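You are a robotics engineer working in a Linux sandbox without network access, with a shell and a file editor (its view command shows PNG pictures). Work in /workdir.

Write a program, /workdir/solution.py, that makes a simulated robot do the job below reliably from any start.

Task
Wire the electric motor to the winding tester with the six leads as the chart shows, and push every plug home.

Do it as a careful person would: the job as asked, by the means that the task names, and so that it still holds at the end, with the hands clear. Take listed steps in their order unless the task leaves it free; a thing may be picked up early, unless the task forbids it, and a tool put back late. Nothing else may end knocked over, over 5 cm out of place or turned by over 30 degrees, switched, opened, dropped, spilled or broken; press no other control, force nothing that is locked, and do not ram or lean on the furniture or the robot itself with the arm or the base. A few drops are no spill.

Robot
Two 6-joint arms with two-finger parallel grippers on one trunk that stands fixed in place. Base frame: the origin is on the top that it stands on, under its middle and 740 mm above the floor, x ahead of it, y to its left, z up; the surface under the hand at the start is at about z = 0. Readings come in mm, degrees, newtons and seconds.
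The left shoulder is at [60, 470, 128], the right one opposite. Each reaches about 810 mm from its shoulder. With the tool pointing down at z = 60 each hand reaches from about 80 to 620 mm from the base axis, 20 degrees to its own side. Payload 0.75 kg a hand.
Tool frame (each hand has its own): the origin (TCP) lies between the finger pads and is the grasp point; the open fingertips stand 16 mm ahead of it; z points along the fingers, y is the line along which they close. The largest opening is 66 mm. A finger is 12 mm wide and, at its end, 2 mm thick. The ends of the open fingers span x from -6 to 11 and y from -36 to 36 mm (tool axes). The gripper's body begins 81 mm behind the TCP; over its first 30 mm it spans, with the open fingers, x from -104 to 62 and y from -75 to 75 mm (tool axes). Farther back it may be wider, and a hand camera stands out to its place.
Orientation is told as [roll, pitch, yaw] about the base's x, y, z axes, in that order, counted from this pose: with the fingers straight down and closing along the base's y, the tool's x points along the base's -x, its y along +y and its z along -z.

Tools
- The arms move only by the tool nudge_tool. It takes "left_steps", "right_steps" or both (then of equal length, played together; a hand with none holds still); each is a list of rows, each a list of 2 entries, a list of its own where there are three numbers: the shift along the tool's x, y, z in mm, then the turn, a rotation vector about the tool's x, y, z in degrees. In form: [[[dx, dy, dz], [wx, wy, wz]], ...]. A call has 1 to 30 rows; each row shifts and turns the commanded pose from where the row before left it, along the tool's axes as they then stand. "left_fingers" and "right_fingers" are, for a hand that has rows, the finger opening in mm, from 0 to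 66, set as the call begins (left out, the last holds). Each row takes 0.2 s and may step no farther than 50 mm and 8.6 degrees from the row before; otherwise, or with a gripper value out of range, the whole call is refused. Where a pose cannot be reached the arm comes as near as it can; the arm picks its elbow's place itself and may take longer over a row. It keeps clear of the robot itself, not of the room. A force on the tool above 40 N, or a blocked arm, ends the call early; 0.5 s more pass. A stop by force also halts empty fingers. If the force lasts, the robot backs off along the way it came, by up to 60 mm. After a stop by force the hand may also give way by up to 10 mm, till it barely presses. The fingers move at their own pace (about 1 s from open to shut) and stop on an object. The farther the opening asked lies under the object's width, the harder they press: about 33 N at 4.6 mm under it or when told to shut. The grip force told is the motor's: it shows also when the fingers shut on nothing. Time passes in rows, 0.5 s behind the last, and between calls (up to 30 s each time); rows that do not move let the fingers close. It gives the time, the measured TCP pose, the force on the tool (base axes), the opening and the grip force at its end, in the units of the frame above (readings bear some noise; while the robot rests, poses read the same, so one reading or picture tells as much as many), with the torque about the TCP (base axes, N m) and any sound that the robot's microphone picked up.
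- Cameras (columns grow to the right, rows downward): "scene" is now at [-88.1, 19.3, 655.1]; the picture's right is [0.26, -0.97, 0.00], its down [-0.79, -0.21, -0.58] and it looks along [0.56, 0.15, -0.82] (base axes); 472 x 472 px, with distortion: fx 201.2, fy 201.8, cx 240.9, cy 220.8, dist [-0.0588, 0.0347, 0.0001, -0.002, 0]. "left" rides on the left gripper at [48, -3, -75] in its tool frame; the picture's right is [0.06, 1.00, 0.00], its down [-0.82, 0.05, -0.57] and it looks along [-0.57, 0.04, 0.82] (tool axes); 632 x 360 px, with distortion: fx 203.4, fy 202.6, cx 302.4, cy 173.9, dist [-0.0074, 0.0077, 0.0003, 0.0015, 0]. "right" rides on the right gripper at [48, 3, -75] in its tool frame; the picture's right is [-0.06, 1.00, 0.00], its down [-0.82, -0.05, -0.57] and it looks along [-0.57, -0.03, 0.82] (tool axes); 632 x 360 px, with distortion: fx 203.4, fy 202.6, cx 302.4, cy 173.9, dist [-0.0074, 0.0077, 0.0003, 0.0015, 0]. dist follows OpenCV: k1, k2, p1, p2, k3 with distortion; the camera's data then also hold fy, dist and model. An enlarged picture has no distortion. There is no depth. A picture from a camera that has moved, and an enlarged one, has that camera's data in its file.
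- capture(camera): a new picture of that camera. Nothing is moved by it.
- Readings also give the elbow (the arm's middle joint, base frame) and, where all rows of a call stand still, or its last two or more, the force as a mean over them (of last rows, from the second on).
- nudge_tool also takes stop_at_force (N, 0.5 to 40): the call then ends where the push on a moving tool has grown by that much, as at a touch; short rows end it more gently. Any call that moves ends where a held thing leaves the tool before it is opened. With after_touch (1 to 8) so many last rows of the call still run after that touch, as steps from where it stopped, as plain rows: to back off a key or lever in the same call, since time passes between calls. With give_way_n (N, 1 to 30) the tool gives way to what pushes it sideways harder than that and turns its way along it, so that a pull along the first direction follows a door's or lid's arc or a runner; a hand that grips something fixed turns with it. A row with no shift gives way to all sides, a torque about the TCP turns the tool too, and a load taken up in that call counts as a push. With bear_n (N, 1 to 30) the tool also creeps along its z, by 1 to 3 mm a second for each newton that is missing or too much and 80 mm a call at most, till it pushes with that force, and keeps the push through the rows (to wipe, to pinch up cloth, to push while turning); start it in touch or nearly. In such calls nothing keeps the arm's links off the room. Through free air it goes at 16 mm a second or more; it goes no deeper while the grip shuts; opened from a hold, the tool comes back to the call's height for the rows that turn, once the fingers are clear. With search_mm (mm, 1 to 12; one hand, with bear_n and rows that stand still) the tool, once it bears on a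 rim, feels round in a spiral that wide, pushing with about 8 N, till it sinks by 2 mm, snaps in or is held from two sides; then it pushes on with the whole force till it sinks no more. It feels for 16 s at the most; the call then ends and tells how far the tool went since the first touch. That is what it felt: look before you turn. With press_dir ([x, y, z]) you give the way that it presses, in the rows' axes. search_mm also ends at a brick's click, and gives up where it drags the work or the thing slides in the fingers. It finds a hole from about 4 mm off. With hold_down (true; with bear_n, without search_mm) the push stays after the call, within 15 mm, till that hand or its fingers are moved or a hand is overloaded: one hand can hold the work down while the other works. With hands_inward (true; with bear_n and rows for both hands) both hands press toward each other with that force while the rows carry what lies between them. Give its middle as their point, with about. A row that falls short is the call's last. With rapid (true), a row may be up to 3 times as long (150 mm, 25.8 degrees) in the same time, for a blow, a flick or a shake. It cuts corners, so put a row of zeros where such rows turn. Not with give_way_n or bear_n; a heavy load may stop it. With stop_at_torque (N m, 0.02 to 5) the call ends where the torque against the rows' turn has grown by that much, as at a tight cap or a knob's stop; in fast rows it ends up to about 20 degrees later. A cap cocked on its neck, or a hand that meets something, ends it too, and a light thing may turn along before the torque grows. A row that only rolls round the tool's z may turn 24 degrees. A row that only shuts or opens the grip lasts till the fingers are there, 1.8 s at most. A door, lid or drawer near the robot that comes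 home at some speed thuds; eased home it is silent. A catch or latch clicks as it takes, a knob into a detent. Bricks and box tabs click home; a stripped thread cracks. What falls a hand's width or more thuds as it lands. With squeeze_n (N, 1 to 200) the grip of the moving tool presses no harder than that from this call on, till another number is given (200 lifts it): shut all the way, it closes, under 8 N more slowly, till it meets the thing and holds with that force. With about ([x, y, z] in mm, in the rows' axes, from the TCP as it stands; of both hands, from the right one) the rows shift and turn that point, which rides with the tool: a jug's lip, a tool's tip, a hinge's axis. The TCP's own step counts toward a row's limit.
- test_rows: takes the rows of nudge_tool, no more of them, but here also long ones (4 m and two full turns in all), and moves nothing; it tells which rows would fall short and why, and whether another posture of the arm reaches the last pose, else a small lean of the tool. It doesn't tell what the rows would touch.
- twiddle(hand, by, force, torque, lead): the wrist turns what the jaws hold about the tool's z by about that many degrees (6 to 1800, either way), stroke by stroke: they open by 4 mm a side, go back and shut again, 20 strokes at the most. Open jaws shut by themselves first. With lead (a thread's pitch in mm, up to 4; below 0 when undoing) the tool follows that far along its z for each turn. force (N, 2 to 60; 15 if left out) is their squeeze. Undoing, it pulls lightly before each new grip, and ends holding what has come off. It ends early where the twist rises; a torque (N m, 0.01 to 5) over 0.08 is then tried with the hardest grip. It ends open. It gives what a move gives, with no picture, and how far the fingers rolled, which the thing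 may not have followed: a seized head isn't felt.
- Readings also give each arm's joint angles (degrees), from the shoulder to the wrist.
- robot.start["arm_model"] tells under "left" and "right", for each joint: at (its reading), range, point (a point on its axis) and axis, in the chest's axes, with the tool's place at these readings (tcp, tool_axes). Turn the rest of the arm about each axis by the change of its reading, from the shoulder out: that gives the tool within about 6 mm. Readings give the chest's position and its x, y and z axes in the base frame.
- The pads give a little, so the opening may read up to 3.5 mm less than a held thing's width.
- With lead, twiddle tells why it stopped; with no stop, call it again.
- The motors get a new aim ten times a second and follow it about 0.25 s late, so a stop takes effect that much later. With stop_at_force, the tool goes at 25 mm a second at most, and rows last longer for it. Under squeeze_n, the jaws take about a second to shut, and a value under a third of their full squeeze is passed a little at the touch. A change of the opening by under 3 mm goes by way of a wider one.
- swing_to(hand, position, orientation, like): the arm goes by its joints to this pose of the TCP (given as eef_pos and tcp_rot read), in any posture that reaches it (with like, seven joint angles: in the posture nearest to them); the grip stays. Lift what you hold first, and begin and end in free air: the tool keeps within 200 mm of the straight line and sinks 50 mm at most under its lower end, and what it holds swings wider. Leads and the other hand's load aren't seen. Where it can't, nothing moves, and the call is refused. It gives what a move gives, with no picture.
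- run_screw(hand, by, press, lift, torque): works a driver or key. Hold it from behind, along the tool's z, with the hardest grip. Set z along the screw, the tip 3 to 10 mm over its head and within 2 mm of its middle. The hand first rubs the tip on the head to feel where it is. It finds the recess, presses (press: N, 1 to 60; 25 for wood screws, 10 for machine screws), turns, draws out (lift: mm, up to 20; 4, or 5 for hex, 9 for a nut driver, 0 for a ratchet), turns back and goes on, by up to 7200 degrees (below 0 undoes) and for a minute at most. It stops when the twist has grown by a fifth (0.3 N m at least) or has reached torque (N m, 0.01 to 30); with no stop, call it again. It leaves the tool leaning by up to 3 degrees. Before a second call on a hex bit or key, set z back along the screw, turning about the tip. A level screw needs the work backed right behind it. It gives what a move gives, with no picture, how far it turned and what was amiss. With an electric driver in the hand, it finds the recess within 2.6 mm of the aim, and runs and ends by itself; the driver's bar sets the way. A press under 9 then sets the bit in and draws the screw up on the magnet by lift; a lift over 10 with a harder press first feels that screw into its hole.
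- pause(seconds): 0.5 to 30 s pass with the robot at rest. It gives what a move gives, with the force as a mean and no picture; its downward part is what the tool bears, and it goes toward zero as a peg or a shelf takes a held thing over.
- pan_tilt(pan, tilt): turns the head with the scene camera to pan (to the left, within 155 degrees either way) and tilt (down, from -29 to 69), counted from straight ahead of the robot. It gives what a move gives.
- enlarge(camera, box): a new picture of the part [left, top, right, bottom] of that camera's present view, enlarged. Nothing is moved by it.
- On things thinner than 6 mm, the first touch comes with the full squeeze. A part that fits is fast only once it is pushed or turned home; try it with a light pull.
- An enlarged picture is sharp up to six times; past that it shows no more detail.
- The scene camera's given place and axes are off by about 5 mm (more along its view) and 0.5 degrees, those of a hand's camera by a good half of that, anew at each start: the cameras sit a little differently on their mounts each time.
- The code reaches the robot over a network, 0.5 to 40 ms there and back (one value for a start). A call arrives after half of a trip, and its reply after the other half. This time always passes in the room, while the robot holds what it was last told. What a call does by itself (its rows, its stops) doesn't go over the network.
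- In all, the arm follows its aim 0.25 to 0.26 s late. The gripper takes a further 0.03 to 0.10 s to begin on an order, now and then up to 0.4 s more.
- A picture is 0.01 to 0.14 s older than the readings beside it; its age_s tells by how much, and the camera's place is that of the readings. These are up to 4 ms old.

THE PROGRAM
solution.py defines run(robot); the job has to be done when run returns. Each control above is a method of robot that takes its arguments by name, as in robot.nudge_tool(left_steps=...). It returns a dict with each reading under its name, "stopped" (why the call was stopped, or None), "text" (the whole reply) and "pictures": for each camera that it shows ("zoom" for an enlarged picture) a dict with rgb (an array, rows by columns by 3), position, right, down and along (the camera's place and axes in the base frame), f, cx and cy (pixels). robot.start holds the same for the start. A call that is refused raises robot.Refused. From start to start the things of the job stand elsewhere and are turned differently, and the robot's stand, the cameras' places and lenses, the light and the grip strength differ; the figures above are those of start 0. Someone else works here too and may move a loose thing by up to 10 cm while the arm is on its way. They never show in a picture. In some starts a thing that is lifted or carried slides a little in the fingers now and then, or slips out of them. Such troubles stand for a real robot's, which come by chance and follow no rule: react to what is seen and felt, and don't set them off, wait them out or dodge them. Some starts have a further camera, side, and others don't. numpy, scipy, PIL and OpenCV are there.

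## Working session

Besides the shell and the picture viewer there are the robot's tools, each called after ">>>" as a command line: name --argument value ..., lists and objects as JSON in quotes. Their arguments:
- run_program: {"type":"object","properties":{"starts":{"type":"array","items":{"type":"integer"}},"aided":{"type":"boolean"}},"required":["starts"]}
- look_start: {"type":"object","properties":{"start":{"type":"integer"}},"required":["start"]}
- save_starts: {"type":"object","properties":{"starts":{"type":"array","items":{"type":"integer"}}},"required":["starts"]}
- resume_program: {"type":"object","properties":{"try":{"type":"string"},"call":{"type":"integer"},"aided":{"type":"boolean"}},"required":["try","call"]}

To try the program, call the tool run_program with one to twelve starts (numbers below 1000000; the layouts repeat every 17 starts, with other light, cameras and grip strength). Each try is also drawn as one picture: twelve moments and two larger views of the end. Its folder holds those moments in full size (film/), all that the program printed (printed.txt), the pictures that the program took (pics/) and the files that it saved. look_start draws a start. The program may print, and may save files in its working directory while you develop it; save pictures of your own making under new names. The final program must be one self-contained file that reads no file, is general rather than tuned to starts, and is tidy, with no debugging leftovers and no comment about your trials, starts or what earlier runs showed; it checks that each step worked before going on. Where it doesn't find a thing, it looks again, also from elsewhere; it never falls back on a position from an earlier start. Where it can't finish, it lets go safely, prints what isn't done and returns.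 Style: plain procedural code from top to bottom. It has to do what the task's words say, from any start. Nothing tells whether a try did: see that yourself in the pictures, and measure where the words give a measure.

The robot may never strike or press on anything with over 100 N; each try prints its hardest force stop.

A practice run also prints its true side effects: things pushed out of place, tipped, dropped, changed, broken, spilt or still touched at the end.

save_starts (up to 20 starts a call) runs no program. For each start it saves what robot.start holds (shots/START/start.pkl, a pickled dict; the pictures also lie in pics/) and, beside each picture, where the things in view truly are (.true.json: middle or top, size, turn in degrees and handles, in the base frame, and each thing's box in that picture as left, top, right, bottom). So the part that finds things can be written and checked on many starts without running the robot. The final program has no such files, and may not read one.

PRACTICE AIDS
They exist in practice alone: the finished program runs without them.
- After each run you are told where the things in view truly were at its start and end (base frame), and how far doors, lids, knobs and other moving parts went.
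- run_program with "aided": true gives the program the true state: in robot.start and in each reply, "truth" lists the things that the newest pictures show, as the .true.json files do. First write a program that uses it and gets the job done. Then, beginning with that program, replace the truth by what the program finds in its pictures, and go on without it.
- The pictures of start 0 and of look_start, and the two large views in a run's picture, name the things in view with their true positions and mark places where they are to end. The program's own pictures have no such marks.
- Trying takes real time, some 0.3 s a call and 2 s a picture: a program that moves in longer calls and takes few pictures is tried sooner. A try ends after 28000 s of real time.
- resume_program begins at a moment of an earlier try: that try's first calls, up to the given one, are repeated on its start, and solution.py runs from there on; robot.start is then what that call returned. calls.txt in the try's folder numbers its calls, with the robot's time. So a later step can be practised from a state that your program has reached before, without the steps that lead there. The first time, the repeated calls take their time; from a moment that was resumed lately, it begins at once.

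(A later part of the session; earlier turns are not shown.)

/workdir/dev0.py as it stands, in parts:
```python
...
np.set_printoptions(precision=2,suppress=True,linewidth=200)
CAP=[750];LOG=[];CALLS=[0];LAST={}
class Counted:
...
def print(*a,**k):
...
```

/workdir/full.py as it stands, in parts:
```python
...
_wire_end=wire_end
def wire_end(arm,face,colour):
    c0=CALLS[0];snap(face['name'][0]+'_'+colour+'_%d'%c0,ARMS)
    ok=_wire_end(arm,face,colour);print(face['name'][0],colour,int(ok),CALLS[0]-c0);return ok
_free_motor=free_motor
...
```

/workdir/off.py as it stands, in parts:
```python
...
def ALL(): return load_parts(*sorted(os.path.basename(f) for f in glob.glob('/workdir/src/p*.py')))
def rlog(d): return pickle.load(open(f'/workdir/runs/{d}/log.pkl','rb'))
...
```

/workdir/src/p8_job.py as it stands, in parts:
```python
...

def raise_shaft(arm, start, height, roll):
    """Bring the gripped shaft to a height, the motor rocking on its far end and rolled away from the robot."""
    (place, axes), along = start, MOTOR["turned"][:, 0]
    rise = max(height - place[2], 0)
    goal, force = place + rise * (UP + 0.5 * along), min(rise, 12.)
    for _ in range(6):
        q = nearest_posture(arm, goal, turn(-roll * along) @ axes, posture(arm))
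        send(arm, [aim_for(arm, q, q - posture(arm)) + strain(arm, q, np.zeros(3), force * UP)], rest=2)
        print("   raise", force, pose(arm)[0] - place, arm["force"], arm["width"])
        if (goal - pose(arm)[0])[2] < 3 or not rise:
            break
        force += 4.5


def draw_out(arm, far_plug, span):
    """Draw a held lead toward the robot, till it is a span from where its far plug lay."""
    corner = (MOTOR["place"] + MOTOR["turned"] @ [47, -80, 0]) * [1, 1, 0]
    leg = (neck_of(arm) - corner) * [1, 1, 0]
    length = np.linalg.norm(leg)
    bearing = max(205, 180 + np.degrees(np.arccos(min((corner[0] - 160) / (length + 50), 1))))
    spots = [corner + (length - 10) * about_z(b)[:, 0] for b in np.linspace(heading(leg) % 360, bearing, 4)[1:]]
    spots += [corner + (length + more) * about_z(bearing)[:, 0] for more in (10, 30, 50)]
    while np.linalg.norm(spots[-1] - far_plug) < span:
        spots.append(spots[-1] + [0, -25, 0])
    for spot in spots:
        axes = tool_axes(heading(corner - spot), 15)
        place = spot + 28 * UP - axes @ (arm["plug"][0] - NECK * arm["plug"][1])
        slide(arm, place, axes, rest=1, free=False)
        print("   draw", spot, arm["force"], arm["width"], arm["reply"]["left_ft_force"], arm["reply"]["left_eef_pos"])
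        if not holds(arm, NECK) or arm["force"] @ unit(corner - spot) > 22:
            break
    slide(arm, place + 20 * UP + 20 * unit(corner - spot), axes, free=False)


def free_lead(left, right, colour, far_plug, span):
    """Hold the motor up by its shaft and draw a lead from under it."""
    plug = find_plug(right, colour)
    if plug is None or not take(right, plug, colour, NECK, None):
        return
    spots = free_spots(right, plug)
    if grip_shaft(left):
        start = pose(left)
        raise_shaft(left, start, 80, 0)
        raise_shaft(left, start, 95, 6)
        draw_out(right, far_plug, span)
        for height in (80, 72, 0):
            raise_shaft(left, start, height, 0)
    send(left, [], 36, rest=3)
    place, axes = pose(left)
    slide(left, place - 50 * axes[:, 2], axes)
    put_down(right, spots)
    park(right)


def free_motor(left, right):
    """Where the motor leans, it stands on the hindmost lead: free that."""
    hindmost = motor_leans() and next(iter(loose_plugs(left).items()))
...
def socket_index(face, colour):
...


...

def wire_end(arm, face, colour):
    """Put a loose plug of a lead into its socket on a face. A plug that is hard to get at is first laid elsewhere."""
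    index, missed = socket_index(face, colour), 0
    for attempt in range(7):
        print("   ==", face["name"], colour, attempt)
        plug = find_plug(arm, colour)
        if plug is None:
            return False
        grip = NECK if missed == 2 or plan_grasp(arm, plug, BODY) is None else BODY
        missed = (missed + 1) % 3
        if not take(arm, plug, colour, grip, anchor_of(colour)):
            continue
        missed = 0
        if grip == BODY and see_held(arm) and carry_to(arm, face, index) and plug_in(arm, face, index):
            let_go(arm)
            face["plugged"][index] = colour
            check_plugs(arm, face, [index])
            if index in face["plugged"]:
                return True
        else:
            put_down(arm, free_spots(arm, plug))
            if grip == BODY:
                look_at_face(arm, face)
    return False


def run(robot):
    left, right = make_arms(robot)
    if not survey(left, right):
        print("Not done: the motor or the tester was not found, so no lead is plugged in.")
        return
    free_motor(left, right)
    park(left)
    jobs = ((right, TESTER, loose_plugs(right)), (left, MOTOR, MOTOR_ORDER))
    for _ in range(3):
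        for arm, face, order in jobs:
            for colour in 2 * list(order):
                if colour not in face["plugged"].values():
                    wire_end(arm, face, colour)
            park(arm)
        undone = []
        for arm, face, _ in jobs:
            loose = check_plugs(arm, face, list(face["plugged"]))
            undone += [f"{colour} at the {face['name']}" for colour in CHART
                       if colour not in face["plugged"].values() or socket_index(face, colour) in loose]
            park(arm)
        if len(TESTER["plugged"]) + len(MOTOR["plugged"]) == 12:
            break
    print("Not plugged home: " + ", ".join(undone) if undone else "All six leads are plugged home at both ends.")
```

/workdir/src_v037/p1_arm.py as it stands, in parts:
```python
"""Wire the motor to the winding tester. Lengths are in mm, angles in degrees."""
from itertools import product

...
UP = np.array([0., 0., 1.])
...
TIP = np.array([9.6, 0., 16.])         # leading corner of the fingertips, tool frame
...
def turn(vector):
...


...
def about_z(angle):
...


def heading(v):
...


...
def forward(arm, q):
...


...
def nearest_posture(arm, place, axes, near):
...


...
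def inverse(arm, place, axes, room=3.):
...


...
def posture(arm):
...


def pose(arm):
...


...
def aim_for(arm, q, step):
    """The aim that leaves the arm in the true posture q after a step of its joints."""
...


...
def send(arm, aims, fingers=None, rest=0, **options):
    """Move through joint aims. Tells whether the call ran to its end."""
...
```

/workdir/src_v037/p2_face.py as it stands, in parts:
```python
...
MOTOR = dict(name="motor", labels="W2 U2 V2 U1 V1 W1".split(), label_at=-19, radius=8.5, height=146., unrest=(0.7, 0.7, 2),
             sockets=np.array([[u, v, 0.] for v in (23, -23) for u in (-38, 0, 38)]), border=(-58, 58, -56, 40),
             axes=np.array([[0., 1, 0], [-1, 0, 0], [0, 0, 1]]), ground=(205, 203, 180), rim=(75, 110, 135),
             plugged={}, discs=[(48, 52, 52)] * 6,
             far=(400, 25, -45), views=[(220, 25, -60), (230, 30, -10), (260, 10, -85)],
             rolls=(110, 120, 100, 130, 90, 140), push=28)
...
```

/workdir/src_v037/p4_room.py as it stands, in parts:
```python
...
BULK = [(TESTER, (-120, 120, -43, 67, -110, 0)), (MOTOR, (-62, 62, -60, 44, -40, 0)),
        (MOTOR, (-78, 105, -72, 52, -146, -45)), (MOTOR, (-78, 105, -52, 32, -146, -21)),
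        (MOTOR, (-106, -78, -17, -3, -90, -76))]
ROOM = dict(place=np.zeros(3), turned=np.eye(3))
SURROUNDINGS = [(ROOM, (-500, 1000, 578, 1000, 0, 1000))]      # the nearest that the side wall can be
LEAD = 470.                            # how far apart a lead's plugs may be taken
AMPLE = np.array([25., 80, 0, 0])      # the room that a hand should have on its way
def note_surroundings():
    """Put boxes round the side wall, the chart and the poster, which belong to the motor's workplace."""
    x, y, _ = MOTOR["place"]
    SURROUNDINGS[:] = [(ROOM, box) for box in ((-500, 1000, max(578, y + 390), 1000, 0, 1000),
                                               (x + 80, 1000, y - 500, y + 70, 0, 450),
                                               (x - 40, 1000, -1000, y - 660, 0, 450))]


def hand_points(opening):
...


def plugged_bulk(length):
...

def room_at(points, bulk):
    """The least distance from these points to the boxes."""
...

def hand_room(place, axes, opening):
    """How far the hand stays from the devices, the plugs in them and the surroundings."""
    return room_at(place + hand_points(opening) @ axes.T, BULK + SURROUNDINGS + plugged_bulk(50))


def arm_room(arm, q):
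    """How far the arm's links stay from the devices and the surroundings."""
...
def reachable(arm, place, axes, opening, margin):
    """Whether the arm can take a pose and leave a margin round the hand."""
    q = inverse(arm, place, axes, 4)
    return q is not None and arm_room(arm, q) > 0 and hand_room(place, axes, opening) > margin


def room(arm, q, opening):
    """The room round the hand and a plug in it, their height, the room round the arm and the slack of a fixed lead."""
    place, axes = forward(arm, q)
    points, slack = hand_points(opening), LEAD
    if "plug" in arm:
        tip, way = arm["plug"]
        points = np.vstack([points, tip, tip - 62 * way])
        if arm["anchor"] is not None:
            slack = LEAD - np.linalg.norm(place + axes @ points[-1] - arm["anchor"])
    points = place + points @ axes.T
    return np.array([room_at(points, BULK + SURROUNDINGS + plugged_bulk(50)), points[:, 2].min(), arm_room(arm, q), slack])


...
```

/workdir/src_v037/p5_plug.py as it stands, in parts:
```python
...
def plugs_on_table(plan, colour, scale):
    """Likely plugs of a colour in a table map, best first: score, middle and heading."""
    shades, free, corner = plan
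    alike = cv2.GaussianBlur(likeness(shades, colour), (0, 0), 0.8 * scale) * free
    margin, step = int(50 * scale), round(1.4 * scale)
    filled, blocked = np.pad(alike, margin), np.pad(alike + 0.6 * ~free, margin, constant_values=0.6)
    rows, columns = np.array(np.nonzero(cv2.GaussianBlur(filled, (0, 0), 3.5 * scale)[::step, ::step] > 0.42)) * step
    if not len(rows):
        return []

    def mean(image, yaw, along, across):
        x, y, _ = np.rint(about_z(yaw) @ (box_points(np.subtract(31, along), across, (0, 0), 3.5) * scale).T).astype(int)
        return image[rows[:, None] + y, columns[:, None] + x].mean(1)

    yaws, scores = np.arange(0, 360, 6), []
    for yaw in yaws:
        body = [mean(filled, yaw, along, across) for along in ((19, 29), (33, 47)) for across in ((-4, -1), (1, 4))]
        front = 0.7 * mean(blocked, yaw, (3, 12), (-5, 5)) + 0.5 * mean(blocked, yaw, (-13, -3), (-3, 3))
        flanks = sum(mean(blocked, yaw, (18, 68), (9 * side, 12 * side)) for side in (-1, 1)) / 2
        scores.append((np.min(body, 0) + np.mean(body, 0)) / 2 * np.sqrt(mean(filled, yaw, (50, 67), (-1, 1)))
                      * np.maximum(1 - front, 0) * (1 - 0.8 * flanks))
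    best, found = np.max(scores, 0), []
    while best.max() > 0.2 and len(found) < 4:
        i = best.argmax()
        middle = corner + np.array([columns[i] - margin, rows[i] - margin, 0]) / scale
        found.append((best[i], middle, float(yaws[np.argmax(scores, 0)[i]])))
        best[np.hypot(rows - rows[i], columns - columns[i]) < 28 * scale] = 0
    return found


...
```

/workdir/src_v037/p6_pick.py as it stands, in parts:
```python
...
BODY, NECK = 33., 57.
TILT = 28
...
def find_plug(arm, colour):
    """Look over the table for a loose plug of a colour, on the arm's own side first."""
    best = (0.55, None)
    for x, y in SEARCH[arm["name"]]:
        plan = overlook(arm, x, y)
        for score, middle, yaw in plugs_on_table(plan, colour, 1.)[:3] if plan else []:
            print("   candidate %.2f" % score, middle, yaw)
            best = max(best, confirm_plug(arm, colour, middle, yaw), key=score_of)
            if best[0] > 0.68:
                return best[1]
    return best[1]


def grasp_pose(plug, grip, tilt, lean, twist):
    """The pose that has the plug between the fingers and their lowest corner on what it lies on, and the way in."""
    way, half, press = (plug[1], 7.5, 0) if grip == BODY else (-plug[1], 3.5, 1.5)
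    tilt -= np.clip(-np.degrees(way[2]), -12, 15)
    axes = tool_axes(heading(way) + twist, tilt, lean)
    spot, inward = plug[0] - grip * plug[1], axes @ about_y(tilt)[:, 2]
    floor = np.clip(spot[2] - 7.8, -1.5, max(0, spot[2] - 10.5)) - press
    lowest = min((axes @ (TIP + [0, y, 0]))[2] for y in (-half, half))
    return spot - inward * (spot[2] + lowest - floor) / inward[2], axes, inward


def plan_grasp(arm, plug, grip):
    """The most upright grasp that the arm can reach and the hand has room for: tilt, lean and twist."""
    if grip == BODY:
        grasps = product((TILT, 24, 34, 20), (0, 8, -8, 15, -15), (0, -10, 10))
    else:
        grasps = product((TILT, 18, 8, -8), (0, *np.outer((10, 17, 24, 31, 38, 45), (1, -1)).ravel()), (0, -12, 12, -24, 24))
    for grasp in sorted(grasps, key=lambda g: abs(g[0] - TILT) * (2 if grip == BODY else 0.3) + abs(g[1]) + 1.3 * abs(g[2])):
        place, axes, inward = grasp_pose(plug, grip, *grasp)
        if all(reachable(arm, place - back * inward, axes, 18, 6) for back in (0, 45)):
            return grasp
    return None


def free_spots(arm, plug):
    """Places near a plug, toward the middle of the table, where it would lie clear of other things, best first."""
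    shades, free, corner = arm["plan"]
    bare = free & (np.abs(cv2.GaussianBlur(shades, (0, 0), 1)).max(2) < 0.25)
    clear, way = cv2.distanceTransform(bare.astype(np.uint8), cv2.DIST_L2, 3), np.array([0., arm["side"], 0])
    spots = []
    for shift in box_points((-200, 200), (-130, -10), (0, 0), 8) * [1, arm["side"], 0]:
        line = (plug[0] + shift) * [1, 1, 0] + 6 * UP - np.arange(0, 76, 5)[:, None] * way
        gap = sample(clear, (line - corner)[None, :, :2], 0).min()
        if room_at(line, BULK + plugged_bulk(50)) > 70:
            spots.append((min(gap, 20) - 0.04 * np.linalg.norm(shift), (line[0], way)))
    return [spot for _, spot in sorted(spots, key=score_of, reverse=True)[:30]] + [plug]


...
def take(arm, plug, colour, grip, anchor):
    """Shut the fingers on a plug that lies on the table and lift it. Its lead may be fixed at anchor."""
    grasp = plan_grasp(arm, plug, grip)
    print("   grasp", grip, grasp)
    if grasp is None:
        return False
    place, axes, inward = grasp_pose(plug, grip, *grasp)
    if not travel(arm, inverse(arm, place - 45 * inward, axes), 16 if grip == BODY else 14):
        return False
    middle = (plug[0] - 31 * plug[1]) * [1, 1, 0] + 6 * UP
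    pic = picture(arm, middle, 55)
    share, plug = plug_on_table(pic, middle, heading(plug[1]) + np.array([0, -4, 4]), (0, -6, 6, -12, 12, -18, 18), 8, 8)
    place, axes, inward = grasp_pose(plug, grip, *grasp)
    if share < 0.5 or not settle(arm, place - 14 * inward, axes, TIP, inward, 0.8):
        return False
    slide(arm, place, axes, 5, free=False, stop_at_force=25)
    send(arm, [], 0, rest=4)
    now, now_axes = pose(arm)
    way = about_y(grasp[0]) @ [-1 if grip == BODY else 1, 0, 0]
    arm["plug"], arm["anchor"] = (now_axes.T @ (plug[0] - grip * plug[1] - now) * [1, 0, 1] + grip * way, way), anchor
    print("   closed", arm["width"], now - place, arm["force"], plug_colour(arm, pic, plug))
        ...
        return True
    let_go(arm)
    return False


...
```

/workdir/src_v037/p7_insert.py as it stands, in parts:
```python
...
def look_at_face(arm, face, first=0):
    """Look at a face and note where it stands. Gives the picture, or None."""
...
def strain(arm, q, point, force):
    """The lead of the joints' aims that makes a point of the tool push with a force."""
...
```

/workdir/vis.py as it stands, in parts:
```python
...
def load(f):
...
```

```bash
cd /workdir && python - <<'E'
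import re
def sub(f,a,b,n=1):
    s=open(f).read();assert s.count(a)>=1,(f,a);open(f,'w').write(s.replace(a,b) if n==0 else s.replace(a,b,n))
f='src/p4_room.py'
sub(f,'''SURROUNDINGS = [(ROOM, (-500, 1000, 578, 1000, 0, 1000))]      # the nearest that the side wall can be
''','''POLE = (ROOM, (-110, 12, -32, 32, 0, 700))
SURROUNDINGS = [POLE, (ROOM, (-500, 1000, 578, 1000, 0, 1000))]      # with the side wall as near as it can be
''')
sub(f,'''    SURROUNDINGS[:] = [(ROOM, box)''','''    SURROUNDINGS[1:] = [(ROOM, box)''')
sub(f,'''                                               (x + 80, 1000''','''                                                (x + 80, 1000''')
sub(f,'''                                               (x - 40, 1000''','''                                                (x - 40, 1000''')
sub(f,'''def hand_room(place, axes, opening):
    """How far the hand stays from the devices, the plugs in them and the surroundings."""
    return room_at(place + hand_points(opening) @ axes.T, BULK + SURROUNDINGS + plugged_bulk(50))
''','''def base_room(points):
    """The least distance from these points to the drums that the arms stand on."""
    return np.maximum(np.hypot(points[:, 0] - 60, np.abs(points[:, 1]) - 470) - 112, points[:, 2] - 82).min()


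def free_room(points):
    """How far these points stay from the devices, the plugs in them, the robot and the surroundings."""
    return min(room_at(points, BULK + SURROUNDINGS + plugged_bulk(50)), base_room(points))
''')
sub(f,'''    """Whether the arm can take a pose and leave a margin round the hand."""
    q = inverse(arm, place, axes, 4)
    return q is not None and arm_room(arm, q) > 0 and hand_room(place, axes, opening) > margin
''','''    """Whether the arm can take a pose and leave a margin round the hand, also by the robot's own reckoning."""
    q, points = inverse(arm, place, axes, 4), hand_points(opening)
    if q is None or arm_room(arm, q) < 0 or free_room(place + points @ axes.T) < margin:
        return False
    place, axes = forward(arm, q - arm["offset"])
    return base_room(place + points @ axes.T) > 3
''')
sub(f,'''np.array([room_at(points, BULK + SURROUNDINGS + plugged_bulk(50)), points''','''np.array([free_room(points), points''')
f='src/p6_pick.py'
sub(f,'product((TILT, 18, 8, -8), (0,','product((TILT, 18, 8, -8, -20), (0,')
sub(f,'''        if room_at(line, BULK + plugged_bulk(50)) > 70:''','''        if free_room(line) > 70 and line[0, 0] > 140:''')
sub(f,'''    best = (0.55, None)
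''','''    best = (0.5, None)
''')
sub(f,'if best[0] > 0.68:','if best[0] > 0.6:')
sub(f,'heading(plug[1]) + np.array([0, -4, 4]), (0, -6, 6, -12, 12, -18, 18), 8, 8)','heading(plug[1]) + np.array([0, -4, 4, -8, 8]), (0, -6, 6, -12, 12, -18, 18), 10, 8)')
f='src/p5_plug.py'
sub(f,'''        found.append((best[i], middle, float(yaws[np.argmax(scores, 0)[i]])))
''','''        if base_room(middle[None]) > -12 and room_at(middle[None], [POLE]) > 30:
            found.append((best[i], middle, float(yaws[np.argmax(scores, 0)[i]])))
''')
E
grep -n "hand_room" src/*.py; cat > feas.py <<'E'
from off import *
g=ALL();globals().update(g);np.set_printoptions(precision=0,suppress=True,linewidth=200)
arms={e['hand']:e['arm'] for e in rlog('037_start19') if e['tag']=='pic'}
rng=np.random.default_rng(0)
SUR=g['SURROUNDINGS'];SUR[1:]=[]
for s in range(17):
    P={}
    for f in glob.glob(f'shots/{s}/pics/*.true.json'):
        for t in json.load(open(f))['things']:
            if 'plug' in t['name']: P[(t['name'][:3],round(t['centre'][1]))]=t
    for k,t in P.items():
        c=np.array(t['centre']);side=np.sign(c[1]);
        if np.hypot(c[0]-60,abs(c[1])-470)>230: continue
        way=about_z(t['yaw']-180+90*side)[:,0];plug=(c+31*way,way);a=arms['left' if side>0 else 'right'];out=[]
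        for i in range(8):
            a['offset']=rng.uniform(-1,1,6)*[3,.5,.5,7,3,4]
            b=plan_grasp(a,plug,BODY);n=None if b else plan_grasp(a,plug,NECK)
            out.append('B%d,%d,%d'%b if b else 'N%d,%d,%d'%n if n else '----')
        print(s,k[0],c[:2],round(heading(way)),*out)
E
python feas.py
```

```text
0 gre [213. 387.] 81 B28,0,0 B28,0,0 B28,0,0 B28,0,0 B28,0,0 B28,0,0 B28,0,0 B28,0,0
0 red [248. 397.] 83 B28,0,0 B28,0,0 B28,0,0 B28,0,0 B28,0,0 B28,0,0 B28,0,0 B28,0,0
1 gre [ 123. -329.] -99 B28,-8,0 B28,0,0 B28,-8,0 B28,-8,0 B28,-8,0 B28,-8,0 B28,-8,0 B28,-8,0
2 gre [179. 412.] 92 B24,15,10 N-20,-10,0 B28,15,0 B28,15,0 N-20,-10,0 B28,15,0 B28,15,0 B24,15,10
2 red [239. 430.] 89 B28,0,0 B28,0,0 B28,0,0 B28,0,0 B28,0,0 B28,0,0 B28,0,0 B28,0,0
3 gre [ 197. -319.] -90 B28,0,0 B28,0,0 B28,0,0 B28,0,0 B28,0,0 B28,0,0 B28,0,0 B28,0,0
3 red [195. 346.] 95 B28,0,0 B28,0,0 B28,0,0 B28,0,0 B28,0,0 B28,0,0 B28,0,0 B28,0,0
4 gre [ 182. -331.] -90 B28,0,0 B28,0,0 B28,0,0 B28,0,0 B28,0,0 B28,0,0 B28,0,0 B28,0,0
4 red [272. 411.] 83 B28,0,0 B28,0,0 B28,0,0 B28,0,0 B28,0,0 B28,0,0 B28,0,0 B28,0,0
5 gre [ 139. -309.] -96 B28,-8,0 B28,0,0 B28,-8,0 B28,0,0 B28,-8,0 B28,-8,0 B28,-8,0 B28,-8,0
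5 red [231. 401.] 92 B28,0,0 B28,0,0 B28,0,0 B28,0,0 B28,0,0 B28,0,0 B28,0,0 B28,0,0
6 gre [ 206. -374.] -85 B28,0,0 B28,0,0 B28,0,0 B28,0,0 B28,0,0 B28,0,0 B28,0,0 B28,0,0
6 red [132. 297.] 95 B28,8,0 B28,0,0 B28,8,0 B28,0,0 B28,8,0 B28,0,0 B28,0,0 B28,8,0
6 bro [ 131. -269.] -99 B28,-8,0 B28,-8,0 B28,-8,0 B28,-8,0 B28,-8,0 B28,-8,0 B28,-8,0 B28,-8,0
7 gre [ 222. -308.] -91 B28,0,0 B28,0,0 B28,0,0 B28,0,0 B28,0,0 B28,0,0 B28,0,0 B28,0,0
8 gre [ 239. -337.] -78 B28,0,0 B28,0,0 B28,0,0 B28,0,0 B28,0,0 B28,0,0 B28,0,0 B28,0,0
8 red [245. 358.] 88 B28,0,0 B28,0,0 B28,0,0 B28,0,0 B28,0,0 B28,0,0 B28,0,0 B28,0,0
9 gre [124. 304.] 100 B28,8,0 B28,8,0 B28,8,0 B28,8,0 B28,8,0 B28,8,0 B28,8,0 B28,8,0
9 red [272. 433.] 87 B28,0,0 B28,0,0 B28,0,0 B28,0,0 B28,0,0 B28,0,0 B28,0,0 B28,0,0
10 gre [198. 314.] 92 B28,0,0 B28,0,0 B28,0,0 B28,0,0 B28,0,0 B28,0,0 B28,0,0 B28,0,0
10 red [ 149. -277.] -88 B28,0,0 B28,0,0 B28,0,0 B28,0,0 B28,0,0 B28,0,0 B28,0,0 B28,0,0
11 gre [ 208. -377.] -92 B28,0,0 B28,0,0 B28,0,0 B28,0,0 B28,0,0 B28,0,0 B28,0,0 B28,0,0
11 red [216. 322.] 91 B28,0,0 B28,0,0 B28,0,0 B28,0,0 B28,0,0 B28,0,0 B28,0,0 B28,0,0
11 bro [ 243. -338.] -96 B28,0,0 B28,0,0 B28,0,0 B28,0,0 B28,0,0 B28,0,0 B28,0,0 B28,0,0
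12 red [273. 392.] 88 B28,0,0 B28,0,0 B28,0,0 B28,0,0 B28,0,0 B28,0,0 B28,0,0 B28,0,0
13 gre [150. 267.] 83 B28,0,0 B28,0,0 B28,0,0 B28,0,0 B28,0,0 B28,0,0 B28,0,0 B28,0,0
13 red [203. 354.] 88 B28,0,0 B28,0,0 B28,0,0 B28,0,0 B28,0,0 B28,0,0 B28,0,0 B28,0,0
14 gre [ 147. -350.] -97 B28,0,0 B28,0,0 B28,0,0 B28,-8,0 B28,0,0 B28,-8,0 B28,0,0 B28,0,0
14 red [168. 277.] 80 B28,0,0 B28,0,0 B28,0,0 B28,0,0 B28,0,0 B28,0,0 B28,0,0 B28,0,0
14 bla [ 241. -338.] -101 B28,0,0 B28,0,0 B28,0,0 B28,0,0 B28,0,0 B28,0,0 B28,0,0 B28,0,0
15 gre [149. 268.] 81 B28,0,0 B28,0,0 B28,0,0 B28,0,0 B28,0,0 B28,0,0 B28,0,0 B28,0,0
15 gre [  72. -289.] -99 B28,-8,0 B28,8,0 B28,8,0 B28,8,0 B28,8,0 B28,8,0 B28,8,0 B28,8,0
15 red [197. 378.] 89 B28,0,0 B28,0,0 B28,0,0 B28,0,0 B28,0,0 B28,0,0 B28,0,0 B28,0,0
15 bro [239. 343.] 89 B28,0,0 B28,0,0 B28,0,0 B28,0,0 B28,0,0 B28,0,0 B28,0,0 B28,0,0
15 blu [267. 406.] 89 B28,0,0 B28,0,0 B28,0,0 B28,0,0 B28,0,0 B28,0,0 B28,0,0 B28,0,0
16 gre [107. 357.] 91 N-20,0,0 N-20,0,0 N-20,0,0 N-20,0,0 N-20,0,0 N-20,0,0 N-20,0,0 N-20,0,0
16 red [ 68. 261.] 93 B28,-8,0 B28,8,0 B28,-8,0 B28,-8,0 B28,-8,0 B28,-8,0 B28,-8,0 B28,-8,0
16 red [ 110. -299.] -87 B28,-8,0 B28,-8,0 B28,0,0 B28,0,0 B28,-8,0 B28,-8,0 B28,-8,0 B28,-8,0
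16 bro [175. 328.] 87 B28,0,0 B28,0,0 B28,0,0 B28,0,0 B28,0,0 B28,0,0 B28,0,0 B28,0,0
16 blu [248. 387.] 84 B28,0,0 B28,0,0 B28,0,0 B28,0,0 B28,0,0 B28,0,0 B28,0,0 B28,0,0
```

```bash
cd /workdir && python - <<'E'
def sub(f,a,b,n=1):
    s=open(f).read();assert s.count(a)>=1,(f,a);open(f,'w').write(s.replace(a,b) if n==0 else s.replace(a,b,n))
f='src/p6_pick.py'
sub(f,'lowest = min((axes @ (TIP + [0, y, 0]))[2] for y in (-half, half))','lowest = (hand_points(2 * half) @ axes.T)[:, 2].min()')
f='src/p8_job.py'
s=open(f).read()
a=s.index('def raise_shaft');b=s.index('def draw_out')
s=s[:a]+'''def raise_shaft(arm, height, roll):
    """Lift the gripped shaft to a height, the motor rocking on its far end and rolled away from the robot."""
    (place, axes), along = pose(arm), MOTOR["turned"][:, 0]
    goal = place + (height - place[2]) * (UP + 0.5 * along)
    for force in (12, 16.5, 21, 25.5):
        q = nearest_posture(arm, goal, turn(-roll * along) @ axes, posture(arm))
        send(arm, [aim_for(arm, q, q - posture(arm)) + strain(arm, q, np.zeros(3), force * UP)], rest=2)
        print("   raise", force, pose(arm)[0] - place, arm["force"], arm["width"])
        if pose(arm)[0][2] > height - 3:
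            break


'''+s[b:]
s=s.replace('''        start = pose(left)
        raise_shaft(left, start, 80, 0)
        raise_shaft(left, start, 95, 6)
        draw_out(right, far_plug, span)
        for height in (80, 72, 0):
            raise_shaft(left, start, height, 0)
''','''        place, axes = pose(left)
        raise_shaft(left, 80, 0)
        raise_shaft(left, 95, 6)
        draw_out(right, far_plug, span)
        rested = nearest_posture(left, place + (63 - place[2]) * (UP + 0.5 * MOTOR["turned"][:, 0]), axes, posture(left))
        send(left, list(np.linspace(left["aim"], aim_for(left, rested, rested - posture(left)), 13)[1:]), rest=2)
        print("   lowered", pose(left)[0] - place, left["force"])
''')
s=s.replace('''def wire_end(arm, face, colour):
    """Put a loose plug of a lead into its socket on a face. A plug that is hard to get at is first laid elsewhere."""
    index, missed = socket_index(face, colour), 0
    for attempt in range(7):
''','''def wire_end(arm, face, colour, tries):
    """Put a loose plug of a lead into its socket on a face. A plug that is hard to get at is first laid elsewhere."""
    index, missed = socket_index(face, colour), 0
    for attempt in islice(tries, 7):
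''')
s=s.replace('''            if grip == BODY:
                look_at_face(arm, face)
''','''            if grip == BODY and look_at_face(arm, face) is None:
                return False
''')
s=s.replace('''    for _ in range(3):
        for arm, face, order in jobs:
            for colour in 2 * list(order):
                if colour not in face["plugged"].values():
                    wire_end(arm, face, colour)
''','''    tries = iter(range(45))
    for _ in range(3):
        for arm, face, order in jobs:
            for colour in 2 * list(order):
                if colour not in face["plugged"].values():
                    wire_end(arm, face, colour, tries)
''')
open(f,'w').write(s)
sub('src/p1_arm.py','from itertools import product','from itertools import islice, product')
sub('full.py','def wire_end(arm,face,colour):','def wire_end(arm,face,colour,tries):')
sub('full.py','_wire_end(arm,face,colour);','_wire_end(arm,face,colour,tries);')
sub('dev0.py','CAP=[750]','CAP=[800]')
E
python feas.py | grep "^2 \|^16"; python mk.py full.py
```

```text
2 gre [179. 412.] 92 B24,15,10 N-20,-10,0 B28,15,0 B28,15,0 N-8,-10,0 B28,15,0 B28,15,0 B24,15,10
2 red [239. 430.] 89 B28,0,0 B28,0,0 B28,0,0 B28,0,0 B28,0,0 B28,0,0 B28,0,0 B28,0,0
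16 gre [107. 357.] 91 N-20,0,0 N-20,0,0 N-20,0,0 N-20,0,0 N-20,0,0 N-20,0,0 N-20,0,0 N-20,0,0
16 red [ 68. 261.] 93 B28,-8,0 B28,8,0 B28,-8,0 B28,-8,0 B28,-8,0 B28,-8,0 B28,-8,0 B28,-8,0
16 red [ 110. -299.] -87 B28,-8,0 B28,-8,0 B28,0,0 B28,0,0 B28,-8,0 B28,-8,0 B28,-8,0 B28,-8,0
16 bro [175. 328.] 87 B28,0,0 B28,0,0 B28,0,0 B28,0,0 B28,0,0 B28,0,0 B28,0,0 B28,0,0
16 blu [248. 387.] 84 B28,0,0 B28,0,0 B28,0,0 B28,0,0 B28,0,0 B28,0,0 B28,0,0 B28,0,0
```

>>> run_program --starts '[36,33,44,39]'

```text
start 36: the program ran to its end; ended at 658 s after 548 calls; force stops 0; side effects: none; picture: runs/042_start36/film.png
truly, at the start (base frame, mm): grey lead middle [193.0, 131.0, 2.0]; grey plug middle [179.0, 412.0, 6.0], turned -178.0 degrees; grey plug middle [208.0, -149.0, 6.0], turned -178.0 degrees; red lead middle [239.0, 149.0, 2.0]; red plug middle [239.0, 430.0, 6.0], turned 179.0 degrees; red plug middle [240.0, -132.0, 6.0], turned 179.0 degrees; brown lead middle [284.0, 59.0, 2.0]; brown plug middle [286.0, 340.0, 6.0], turned 178.0 degrees; brown plug middle [283.0, -222.0, 6.0], turned 178.0 degrees; blue lead middle [317.0, 197.0, 2.0]; blue plug middle [322.0, 478.0, 6.0], turned 178.0 degrees; blue plug middle [314.0, -84.0, 6.0], turned 178.0 degrees; black lead middle [331.0, 75.0, 2.0]; black plug middle [344.0, 356.0, 6.0], turned 176.0 degrees; black plug middle [318.0, -206.0, 6.0], turned 176.0 degrees; yellow lead middle [433.0, 171.0, 3.0]
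truly, at the end (base frame, mm): grey lead middle [381.0, 133.0, 99.0]; grey plug middle [458.0, 234.0, 159.0], turned -67.0 degrees; grey plug middle [418.0, -32.0, 45.0], turned -93.0 degrees; red lead middle [380.0, 197.0, 86.0]; red plug middle [503.0, 273.0, 159.0], turned -71.0 degrees; red plug middle [422.0, 79.0, 45.0], turned -92.0 degrees; brown lead middle [380.0, 151.0, 137.0]; brown plug middle [457.0, 310.0, 159.0], turned -25.0 degrees; brown plug middle [423.0, 116.0, 45.0], turned -93.0 degrees; blue lead middle [397.0, 127.0, 121.0]; blue plug middle [502.0, 311.0, 159.0], turned -25.0 degrees; blue plug middle [416.0, -69.0, 45.0], turned -93.0 degrees; black lead middle [369.0, 159.0, 83.0]; black plug middle [457.0, 272.0, 159.0], turned -27.0 degrees; black plug middle [421.0, 42.0, 45.0], turned -93.0 degrees; yellow lead middle [409.0, 134.0, 81.0]
lean 0.38 68
t yellow 1 42
t black 1 39
t blue 1 37
t brown 1 35
t red 1 41
t grey 1 38
m yellow 1 52
m grey 1 42
m red 1 37
m black 1 35
m blue 1 35
m brown 1 34
All six leads are plugged home at both ends.

start 33: the program ran to its end; ended at 682 s after 565 calls; force stops 0; side effects: none; picture: runs/042_start33/film.png
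truly, at the start (base frame, mm): grey lead middle [118.0, 76.0, 2.0]; grey plug middle [107.0, 357.0, 6.0], turned -179.0 degrees; grey plug middle [129.0, -204.0, 6.0], turned -179.0 degrees; red lead middle [88.0, -19.0, 2.0]; red plug middle [68.0, 261.0, 6.0], turned -177.0 degrees; red plug middle [110.0, -299.0, 6.0], turned -177.0 degrees; brown lead middle [166.0, 47.0, 2.0]; brown plug middle [175.0, 328.0, 6.0], turned 177.0 degrees; brown plug middle [159.0, -234.0, 6.0], turned 177.0 degrees; blue lead middle [233.0, 107.0, 2.0]; blue plug middle [248.0, 387.0, 6.0], turned 174.0 degrees; blue plug middle [223.0, -174.0, 6.0], turned 176.0 degrees; black lead middle [287.0, 13.0, 2.0]; black plug middle [265.0, 292.0, 6.0], turned 177.0 degrees; black plug middle [325.0, -265.0, 6.0], turned -174.0 degrees; yellow lead middle [327.0, 150.0, 3.0]
truly, at the end (base frame, mm): grey lead middle [310.0, 7.0, 109.0]; grey plug middle [384.0, 126.0, 159.0], turned -18.0 degrees; grey plug middle [316.0, -145.0, 45.0], turned -94.0 degrees; red lead middle [308.0, 93.0, 131.0]; red plug middle [426.0, 167.0, 159.0], turned -66.0 degrees; red plug middle [326.0, -34.0, 45.0], turned -95.0 degrees; brown lead middle [343.0, 53.0, 184.0]; brown plug middle [377.0, 201.0, 159.0], turned -66.0 degrees; brown plug middle [329.0, 3.0, 45.0], turned -95.0 degrees; blue lead middle [310.0, 22.0, 130.0]; blue plug middle [422.0, 205.0, 159.0], turned -20.0 degrees; blue plug middle [315.0, -181.0, 45.0], turned -96.0 degrees; black lead middle [322.0, 43.0, 88.0]; black plug middle [380.0, 164.0, 159.0], turned -19.0 degrees; black plug middle [323.0, -71.0, 45.0], turned -95.0 degrees; yellow lead middle [338.0, 30.0, 77.0]
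left hand: stopped in row 4 (left hand): the force on the tool changed by as much as was asked; the commanded pose now lies on the row's line, as far along as the tool got
lean 0.14 61
t black 1 52
t yellow 1 40
t blue 1 39
t brown 1 38
t grey 1 40
t red 1 40
m yellow 1 51
m grey 1 40
m red 1 35
m black 1 37
m blue 1 41
m brown 1 38
All six leads are plugged home at both ends.

start 44: the program ran to its end; ended at 678 s after 543 calls; force stops 0; side effects: none; picture: runs/042_start44/film.png
truly, at the start (base frame, mm): grey lead middle [210.0, 33.0, 2.0]; grey plug middle [198.0, 314.0, 6.0], turned -178.0 degrees; grey plug middle [223.0, -248.0, 6.0], turned -178.0 degrees; red lead middle [176.0, -2.0, 3.0]; red plug middle [246.0, 268.0, 6.0], turned 170.0 degrees; red plug middle [149.0, -277.0, 6.0], turned -178.0 degrees; brown lead middle [270.0, 8.0, 2.0]; brown plug middle [285.0, 289.0, 6.0], turned 176.0 degrees; brown plug middle [257.0, -272.0, 6.0], turned 176.0 degrees; blue lead middle [311.0, 76.0, 2.0]; blue plug middle [319.0, 356.0, 6.0], turned 179.0 degrees; blue plug middle [291.0, -204.0, 6.0], turned 173.0 degrees; black lead middle [334.0, -34.0, 2.0]; black plug middle [336.0, 245.0, 6.0], turned -174.0 degrees; black plug middle [315.0, -313.0, 6.0], turned 176.0 degrees; yellow lead middle [464.0, 143.0, 2.0]
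truly, at the end (base frame, mm): grey lead middle [402.0, 5.0, 109.0]; grey plug middle [487.0, 135.0, 159.0], turned -76.0 degrees; grey plug middle [444.0, -140.0, 45.0], turned -86.0 degrees; red lead middle [459.0, 118.0, 133.0]; red plug middle [536.0, 170.0, 159.0], turned -169.0 degrees; red plug middle [436.0, -29.0, 45.0], turned -87.0 degrees; brown lead middle [395.0, 73.0, 181.0]; brown plug middle [493.0, 212.0, 160.0], turned -28.0 degrees; brown plug middle [434.0, 8.0, 45.0], turned -86.0 degrees; blue lead middle [426.0, 23.0, 116.0]; blue plug middle [538.0, 207.0, 159.0], turned -31.0 degrees; blue plug middle [446.0, -176.0, 45.0], turned -88.0 degrees; black lead middle [391.0, 55.0, 86.0]; black plug middle [490.0, 173.0, 159.0], turned -30.0 degrees; black plug middle [439.0, -66.0, 45.0], turned -87.0 degrees; yellow lead middle [417.0, 29.0, 83.0]
lean 0.09 67
t yellow 1 39
t black 1 37
t blue 1 40
t brown 1 41
t grey 1 39
t red 1 39
m yellow 1 50
m grey 1 35
m red 1 37
m black 1 34
m blue 1 34
m brown 1 38
All six leads are plugged home at both ends.

start 39: the program ran to its end; ended at 653 s after 553 calls; force stops 0; side effects: none; picture: runs/042_start39/film.png
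truly, at the start (base frame, mm): red lead middle [247.0, 121.0, 2.0]; red plug middle [231.0, 401.0, 6.0], turned -178.0 degrees; red plug middle [264.0, -160.0, 6.0], turned -178.0 degrees; brown lead middle [283.0, 38.0, 2.0]; brown plug middle [279.0, 319.0, 6.0], turned 180.0 degrees; brown plug middle [288.0, -243.0, 6.0], turned 180.0 degrees; blue lead middle [320.0, 79.0, 2.0]; blue plug middle [319.0, 360.0, 6.0], turned 179.0 degrees; blue plug middle [323.0, -202.0, 6.0], turned 179.0 degrees; black lead middle [336.0, -6.0, 2.0]; black plug middle [342.0, 275.0, 6.0], turned 178.0 degrees; black plug middle [330.0, -287.0, 6.0], turned 178.0 degrees; yellow lead middle [420.0, 75.0, 2.0]; yellow plug middle [458.0, 352.0, 6.0], turned 164.0 degrees; yellow plug middle [387.0, -203.0, 6.0], turned 172.0 degrees; winding tester middle [472.0, -78.0, 55.0], turned -93.0 degrees
truly, at the end (base frame, mm): grey lead middle [360.0, 11.0, 103.0]; grey plug middle [481.0, 133.0, 159.0], turned -79.0 degrees; red lead middle [386.0, 93.0, 104.0]; red plug middle [532.0, 164.0, 159.0], turned -69.0 degrees; red plug middle [406.0, -19.0, 45.0], turned -90.0 degrees; brown lead middle [379.0, 92.0, 102.0]; brown plug middle [492.0, 208.0, 159.0], turned -34.0 degrees; brown plug middle [408.0, 17.0, 45.0], turned -91.0 degrees; blue lead middle [407.0, 34.0, 106.0]; blue plug middle [537.0, 201.0, 159.0], turned -35.0 degrees; blue plug middle [399.0, -167.0, 45.0], turned -95.0 degrees; black lead middle [380.0, 66.0, 81.0]; black plug middle [486.0, 171.0, 159.0], turned -34.0 degrees; black plug middle [405.0, -56.0, 45.0], turned -94.0 degrees; yellow lead middle [379.0, 36.0, 105.0]; yellow plug middle [526.0, 126.0, 159.0], turned -85.0 degrees
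right hand: stopped in row 3 (right hand): the force on the tool changed by as much as was asked; the commanded pose now lies on the row's line, as far along as the tool got
lean 0.16 67
t black 1 37
t blue 1 36
t brown 1 57
t red 1 35
t yellow 1 37
t grey 1 43
m yellow 1 33
m grey 1 47
m red 1 38
m black 1 37
m blue 1 36
m brown 1 37
All six leads are plugged home at both ends.
```

```bash
cd /workdir; cp -r src src_v042; grep -h "lowered\|hand:\|== .* [1-9]" runs/042_*/out.txt | cut -c1-100; grep -B8 -A3 "hand:" runs/042_start33/out.txt runs/042_start39/out.txt | cut -c21-150
```

```text
left hand: stopped in row 4 (left hand): the force on the tool changed by as much as was asked; the 
   lowered [-0.07  4.02 -4.76] [ 1.1 -0.4 -3. ]
   == tester black 1
   == tester yellow 2
   == tester blue 3
   == tester brown 4
   == tester grey 5
   == tester red 6
   == motor yellow 7
   == motor yellow 8
   == motor grey 9
   == motor red 10
   == motor black 11
   == motor blue 12
   == motor brown 13
   lowered [ 0.17  2.65 -1.41] [-2.6  6.4 18.4]
   == tester black 1
   == tester blue 2
   == tester brown 3
   == tester red 4
   == tester grey 5
   == motor yellow 6
   == motor yellow 7
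   == motor grey 8
   == motor red 9
   == motor black 10
   == motor blue 11
   == motor brown 12
right hand: stopped in row 3 (right hand): the force on the tool changed by as much as was asked; th
   lowered [ 1.5   0.99 -1.3 ] [ 7.9 -0.7 -1.4]
   == tester blue 1
   == tester brown 2
   == tester red 3
   == tester yellow 4
   == tester grey 5
   == motor yellow 6
   == motor grey 7
   == motor red 8
   == motor black 9
   == motor blue 10
   == motor brown 11
   lowered [ 1.89  1.28 -0.51] [ 7.8  0.2 -0.3]
   == tester black 1
   == tester blue 2
   == tester brown 3
   == tester grey 4
   == tester red 5
   == motor yellow 6
   == motor yellow 7
   == motor grey 8
   == motor red 9
   == motor black 10
   == motor blue 11
   == motor brown 12
.txt-   candidate 0.46 [ 295.5 -126.5    6. ] 270.0
.txt-      [pic 13 call 30]
.txt-   on table 0.45 0.99 [ 295.33 -127.21    6.54] -92 -1
.txt-   on table 0.33 0.54 [ 295.75 -121.39    9.71] 88 -6
.txt-   grasp 57.0 (18, np.int64(-31), 0)
.txt-      [pic 14 call 32]
.txt-   on table 0.38 0.98 [ 292.34 -129.9     7.77] -93 1
.txt-   closed 5.6 [-0.2   2.11  1.79] [-2.9 -1.7  4.4] yellow
.txt:left hand: stopped in row 4 (left hand): the force on the tool changed by as much as was asked; the commanded pose now lies o
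.txt-   shaft 45 9.0 [2.5  3.04 1.72]
.txt-   raise 12 [-0.14 -4.84 10.18] [  2.1  -2.8 -22.2] 8.7
.txt-   raise 12 [ 0.7  -8.26 18.58] [ -4.8  -2.  -18.6] 9.0

.txt-      [pic 12 call 29]
.txt-   candidate 0.41 [ 387.5 -200.5    6. ] 264.0
.txt-      [pic 13 call 30]
.txt-   on table 0.41 0.97 [ 387.71 -200.22    6.33] -97 0
.txt-   on table 0.32 0.60 [ 388.59 -194.27    5.77] 83 -3
.txt-   grasp 57.0 (18, np.int64(-38), 0)
.txt-      [pic 14 call 32]
.txt-   on table 0.38 0.99 [ 385.96 -205.53    7.06] -99 2
.txt:right hand: stopped in row 3 (right hand): the force on the tool changed by as much as was asked; the commanded pose now lies
.txt-   closed 5.7 [-4.04  2.45  5.36] [0.7 0.3 2.6] yellow
.txt-   shaft 45 8.8 [0.92 0.98 0.98]
.txt-   raise 12 [ 0.3  -0.18  1.39] [  3.6   2.7 -20.8] 8.8
```

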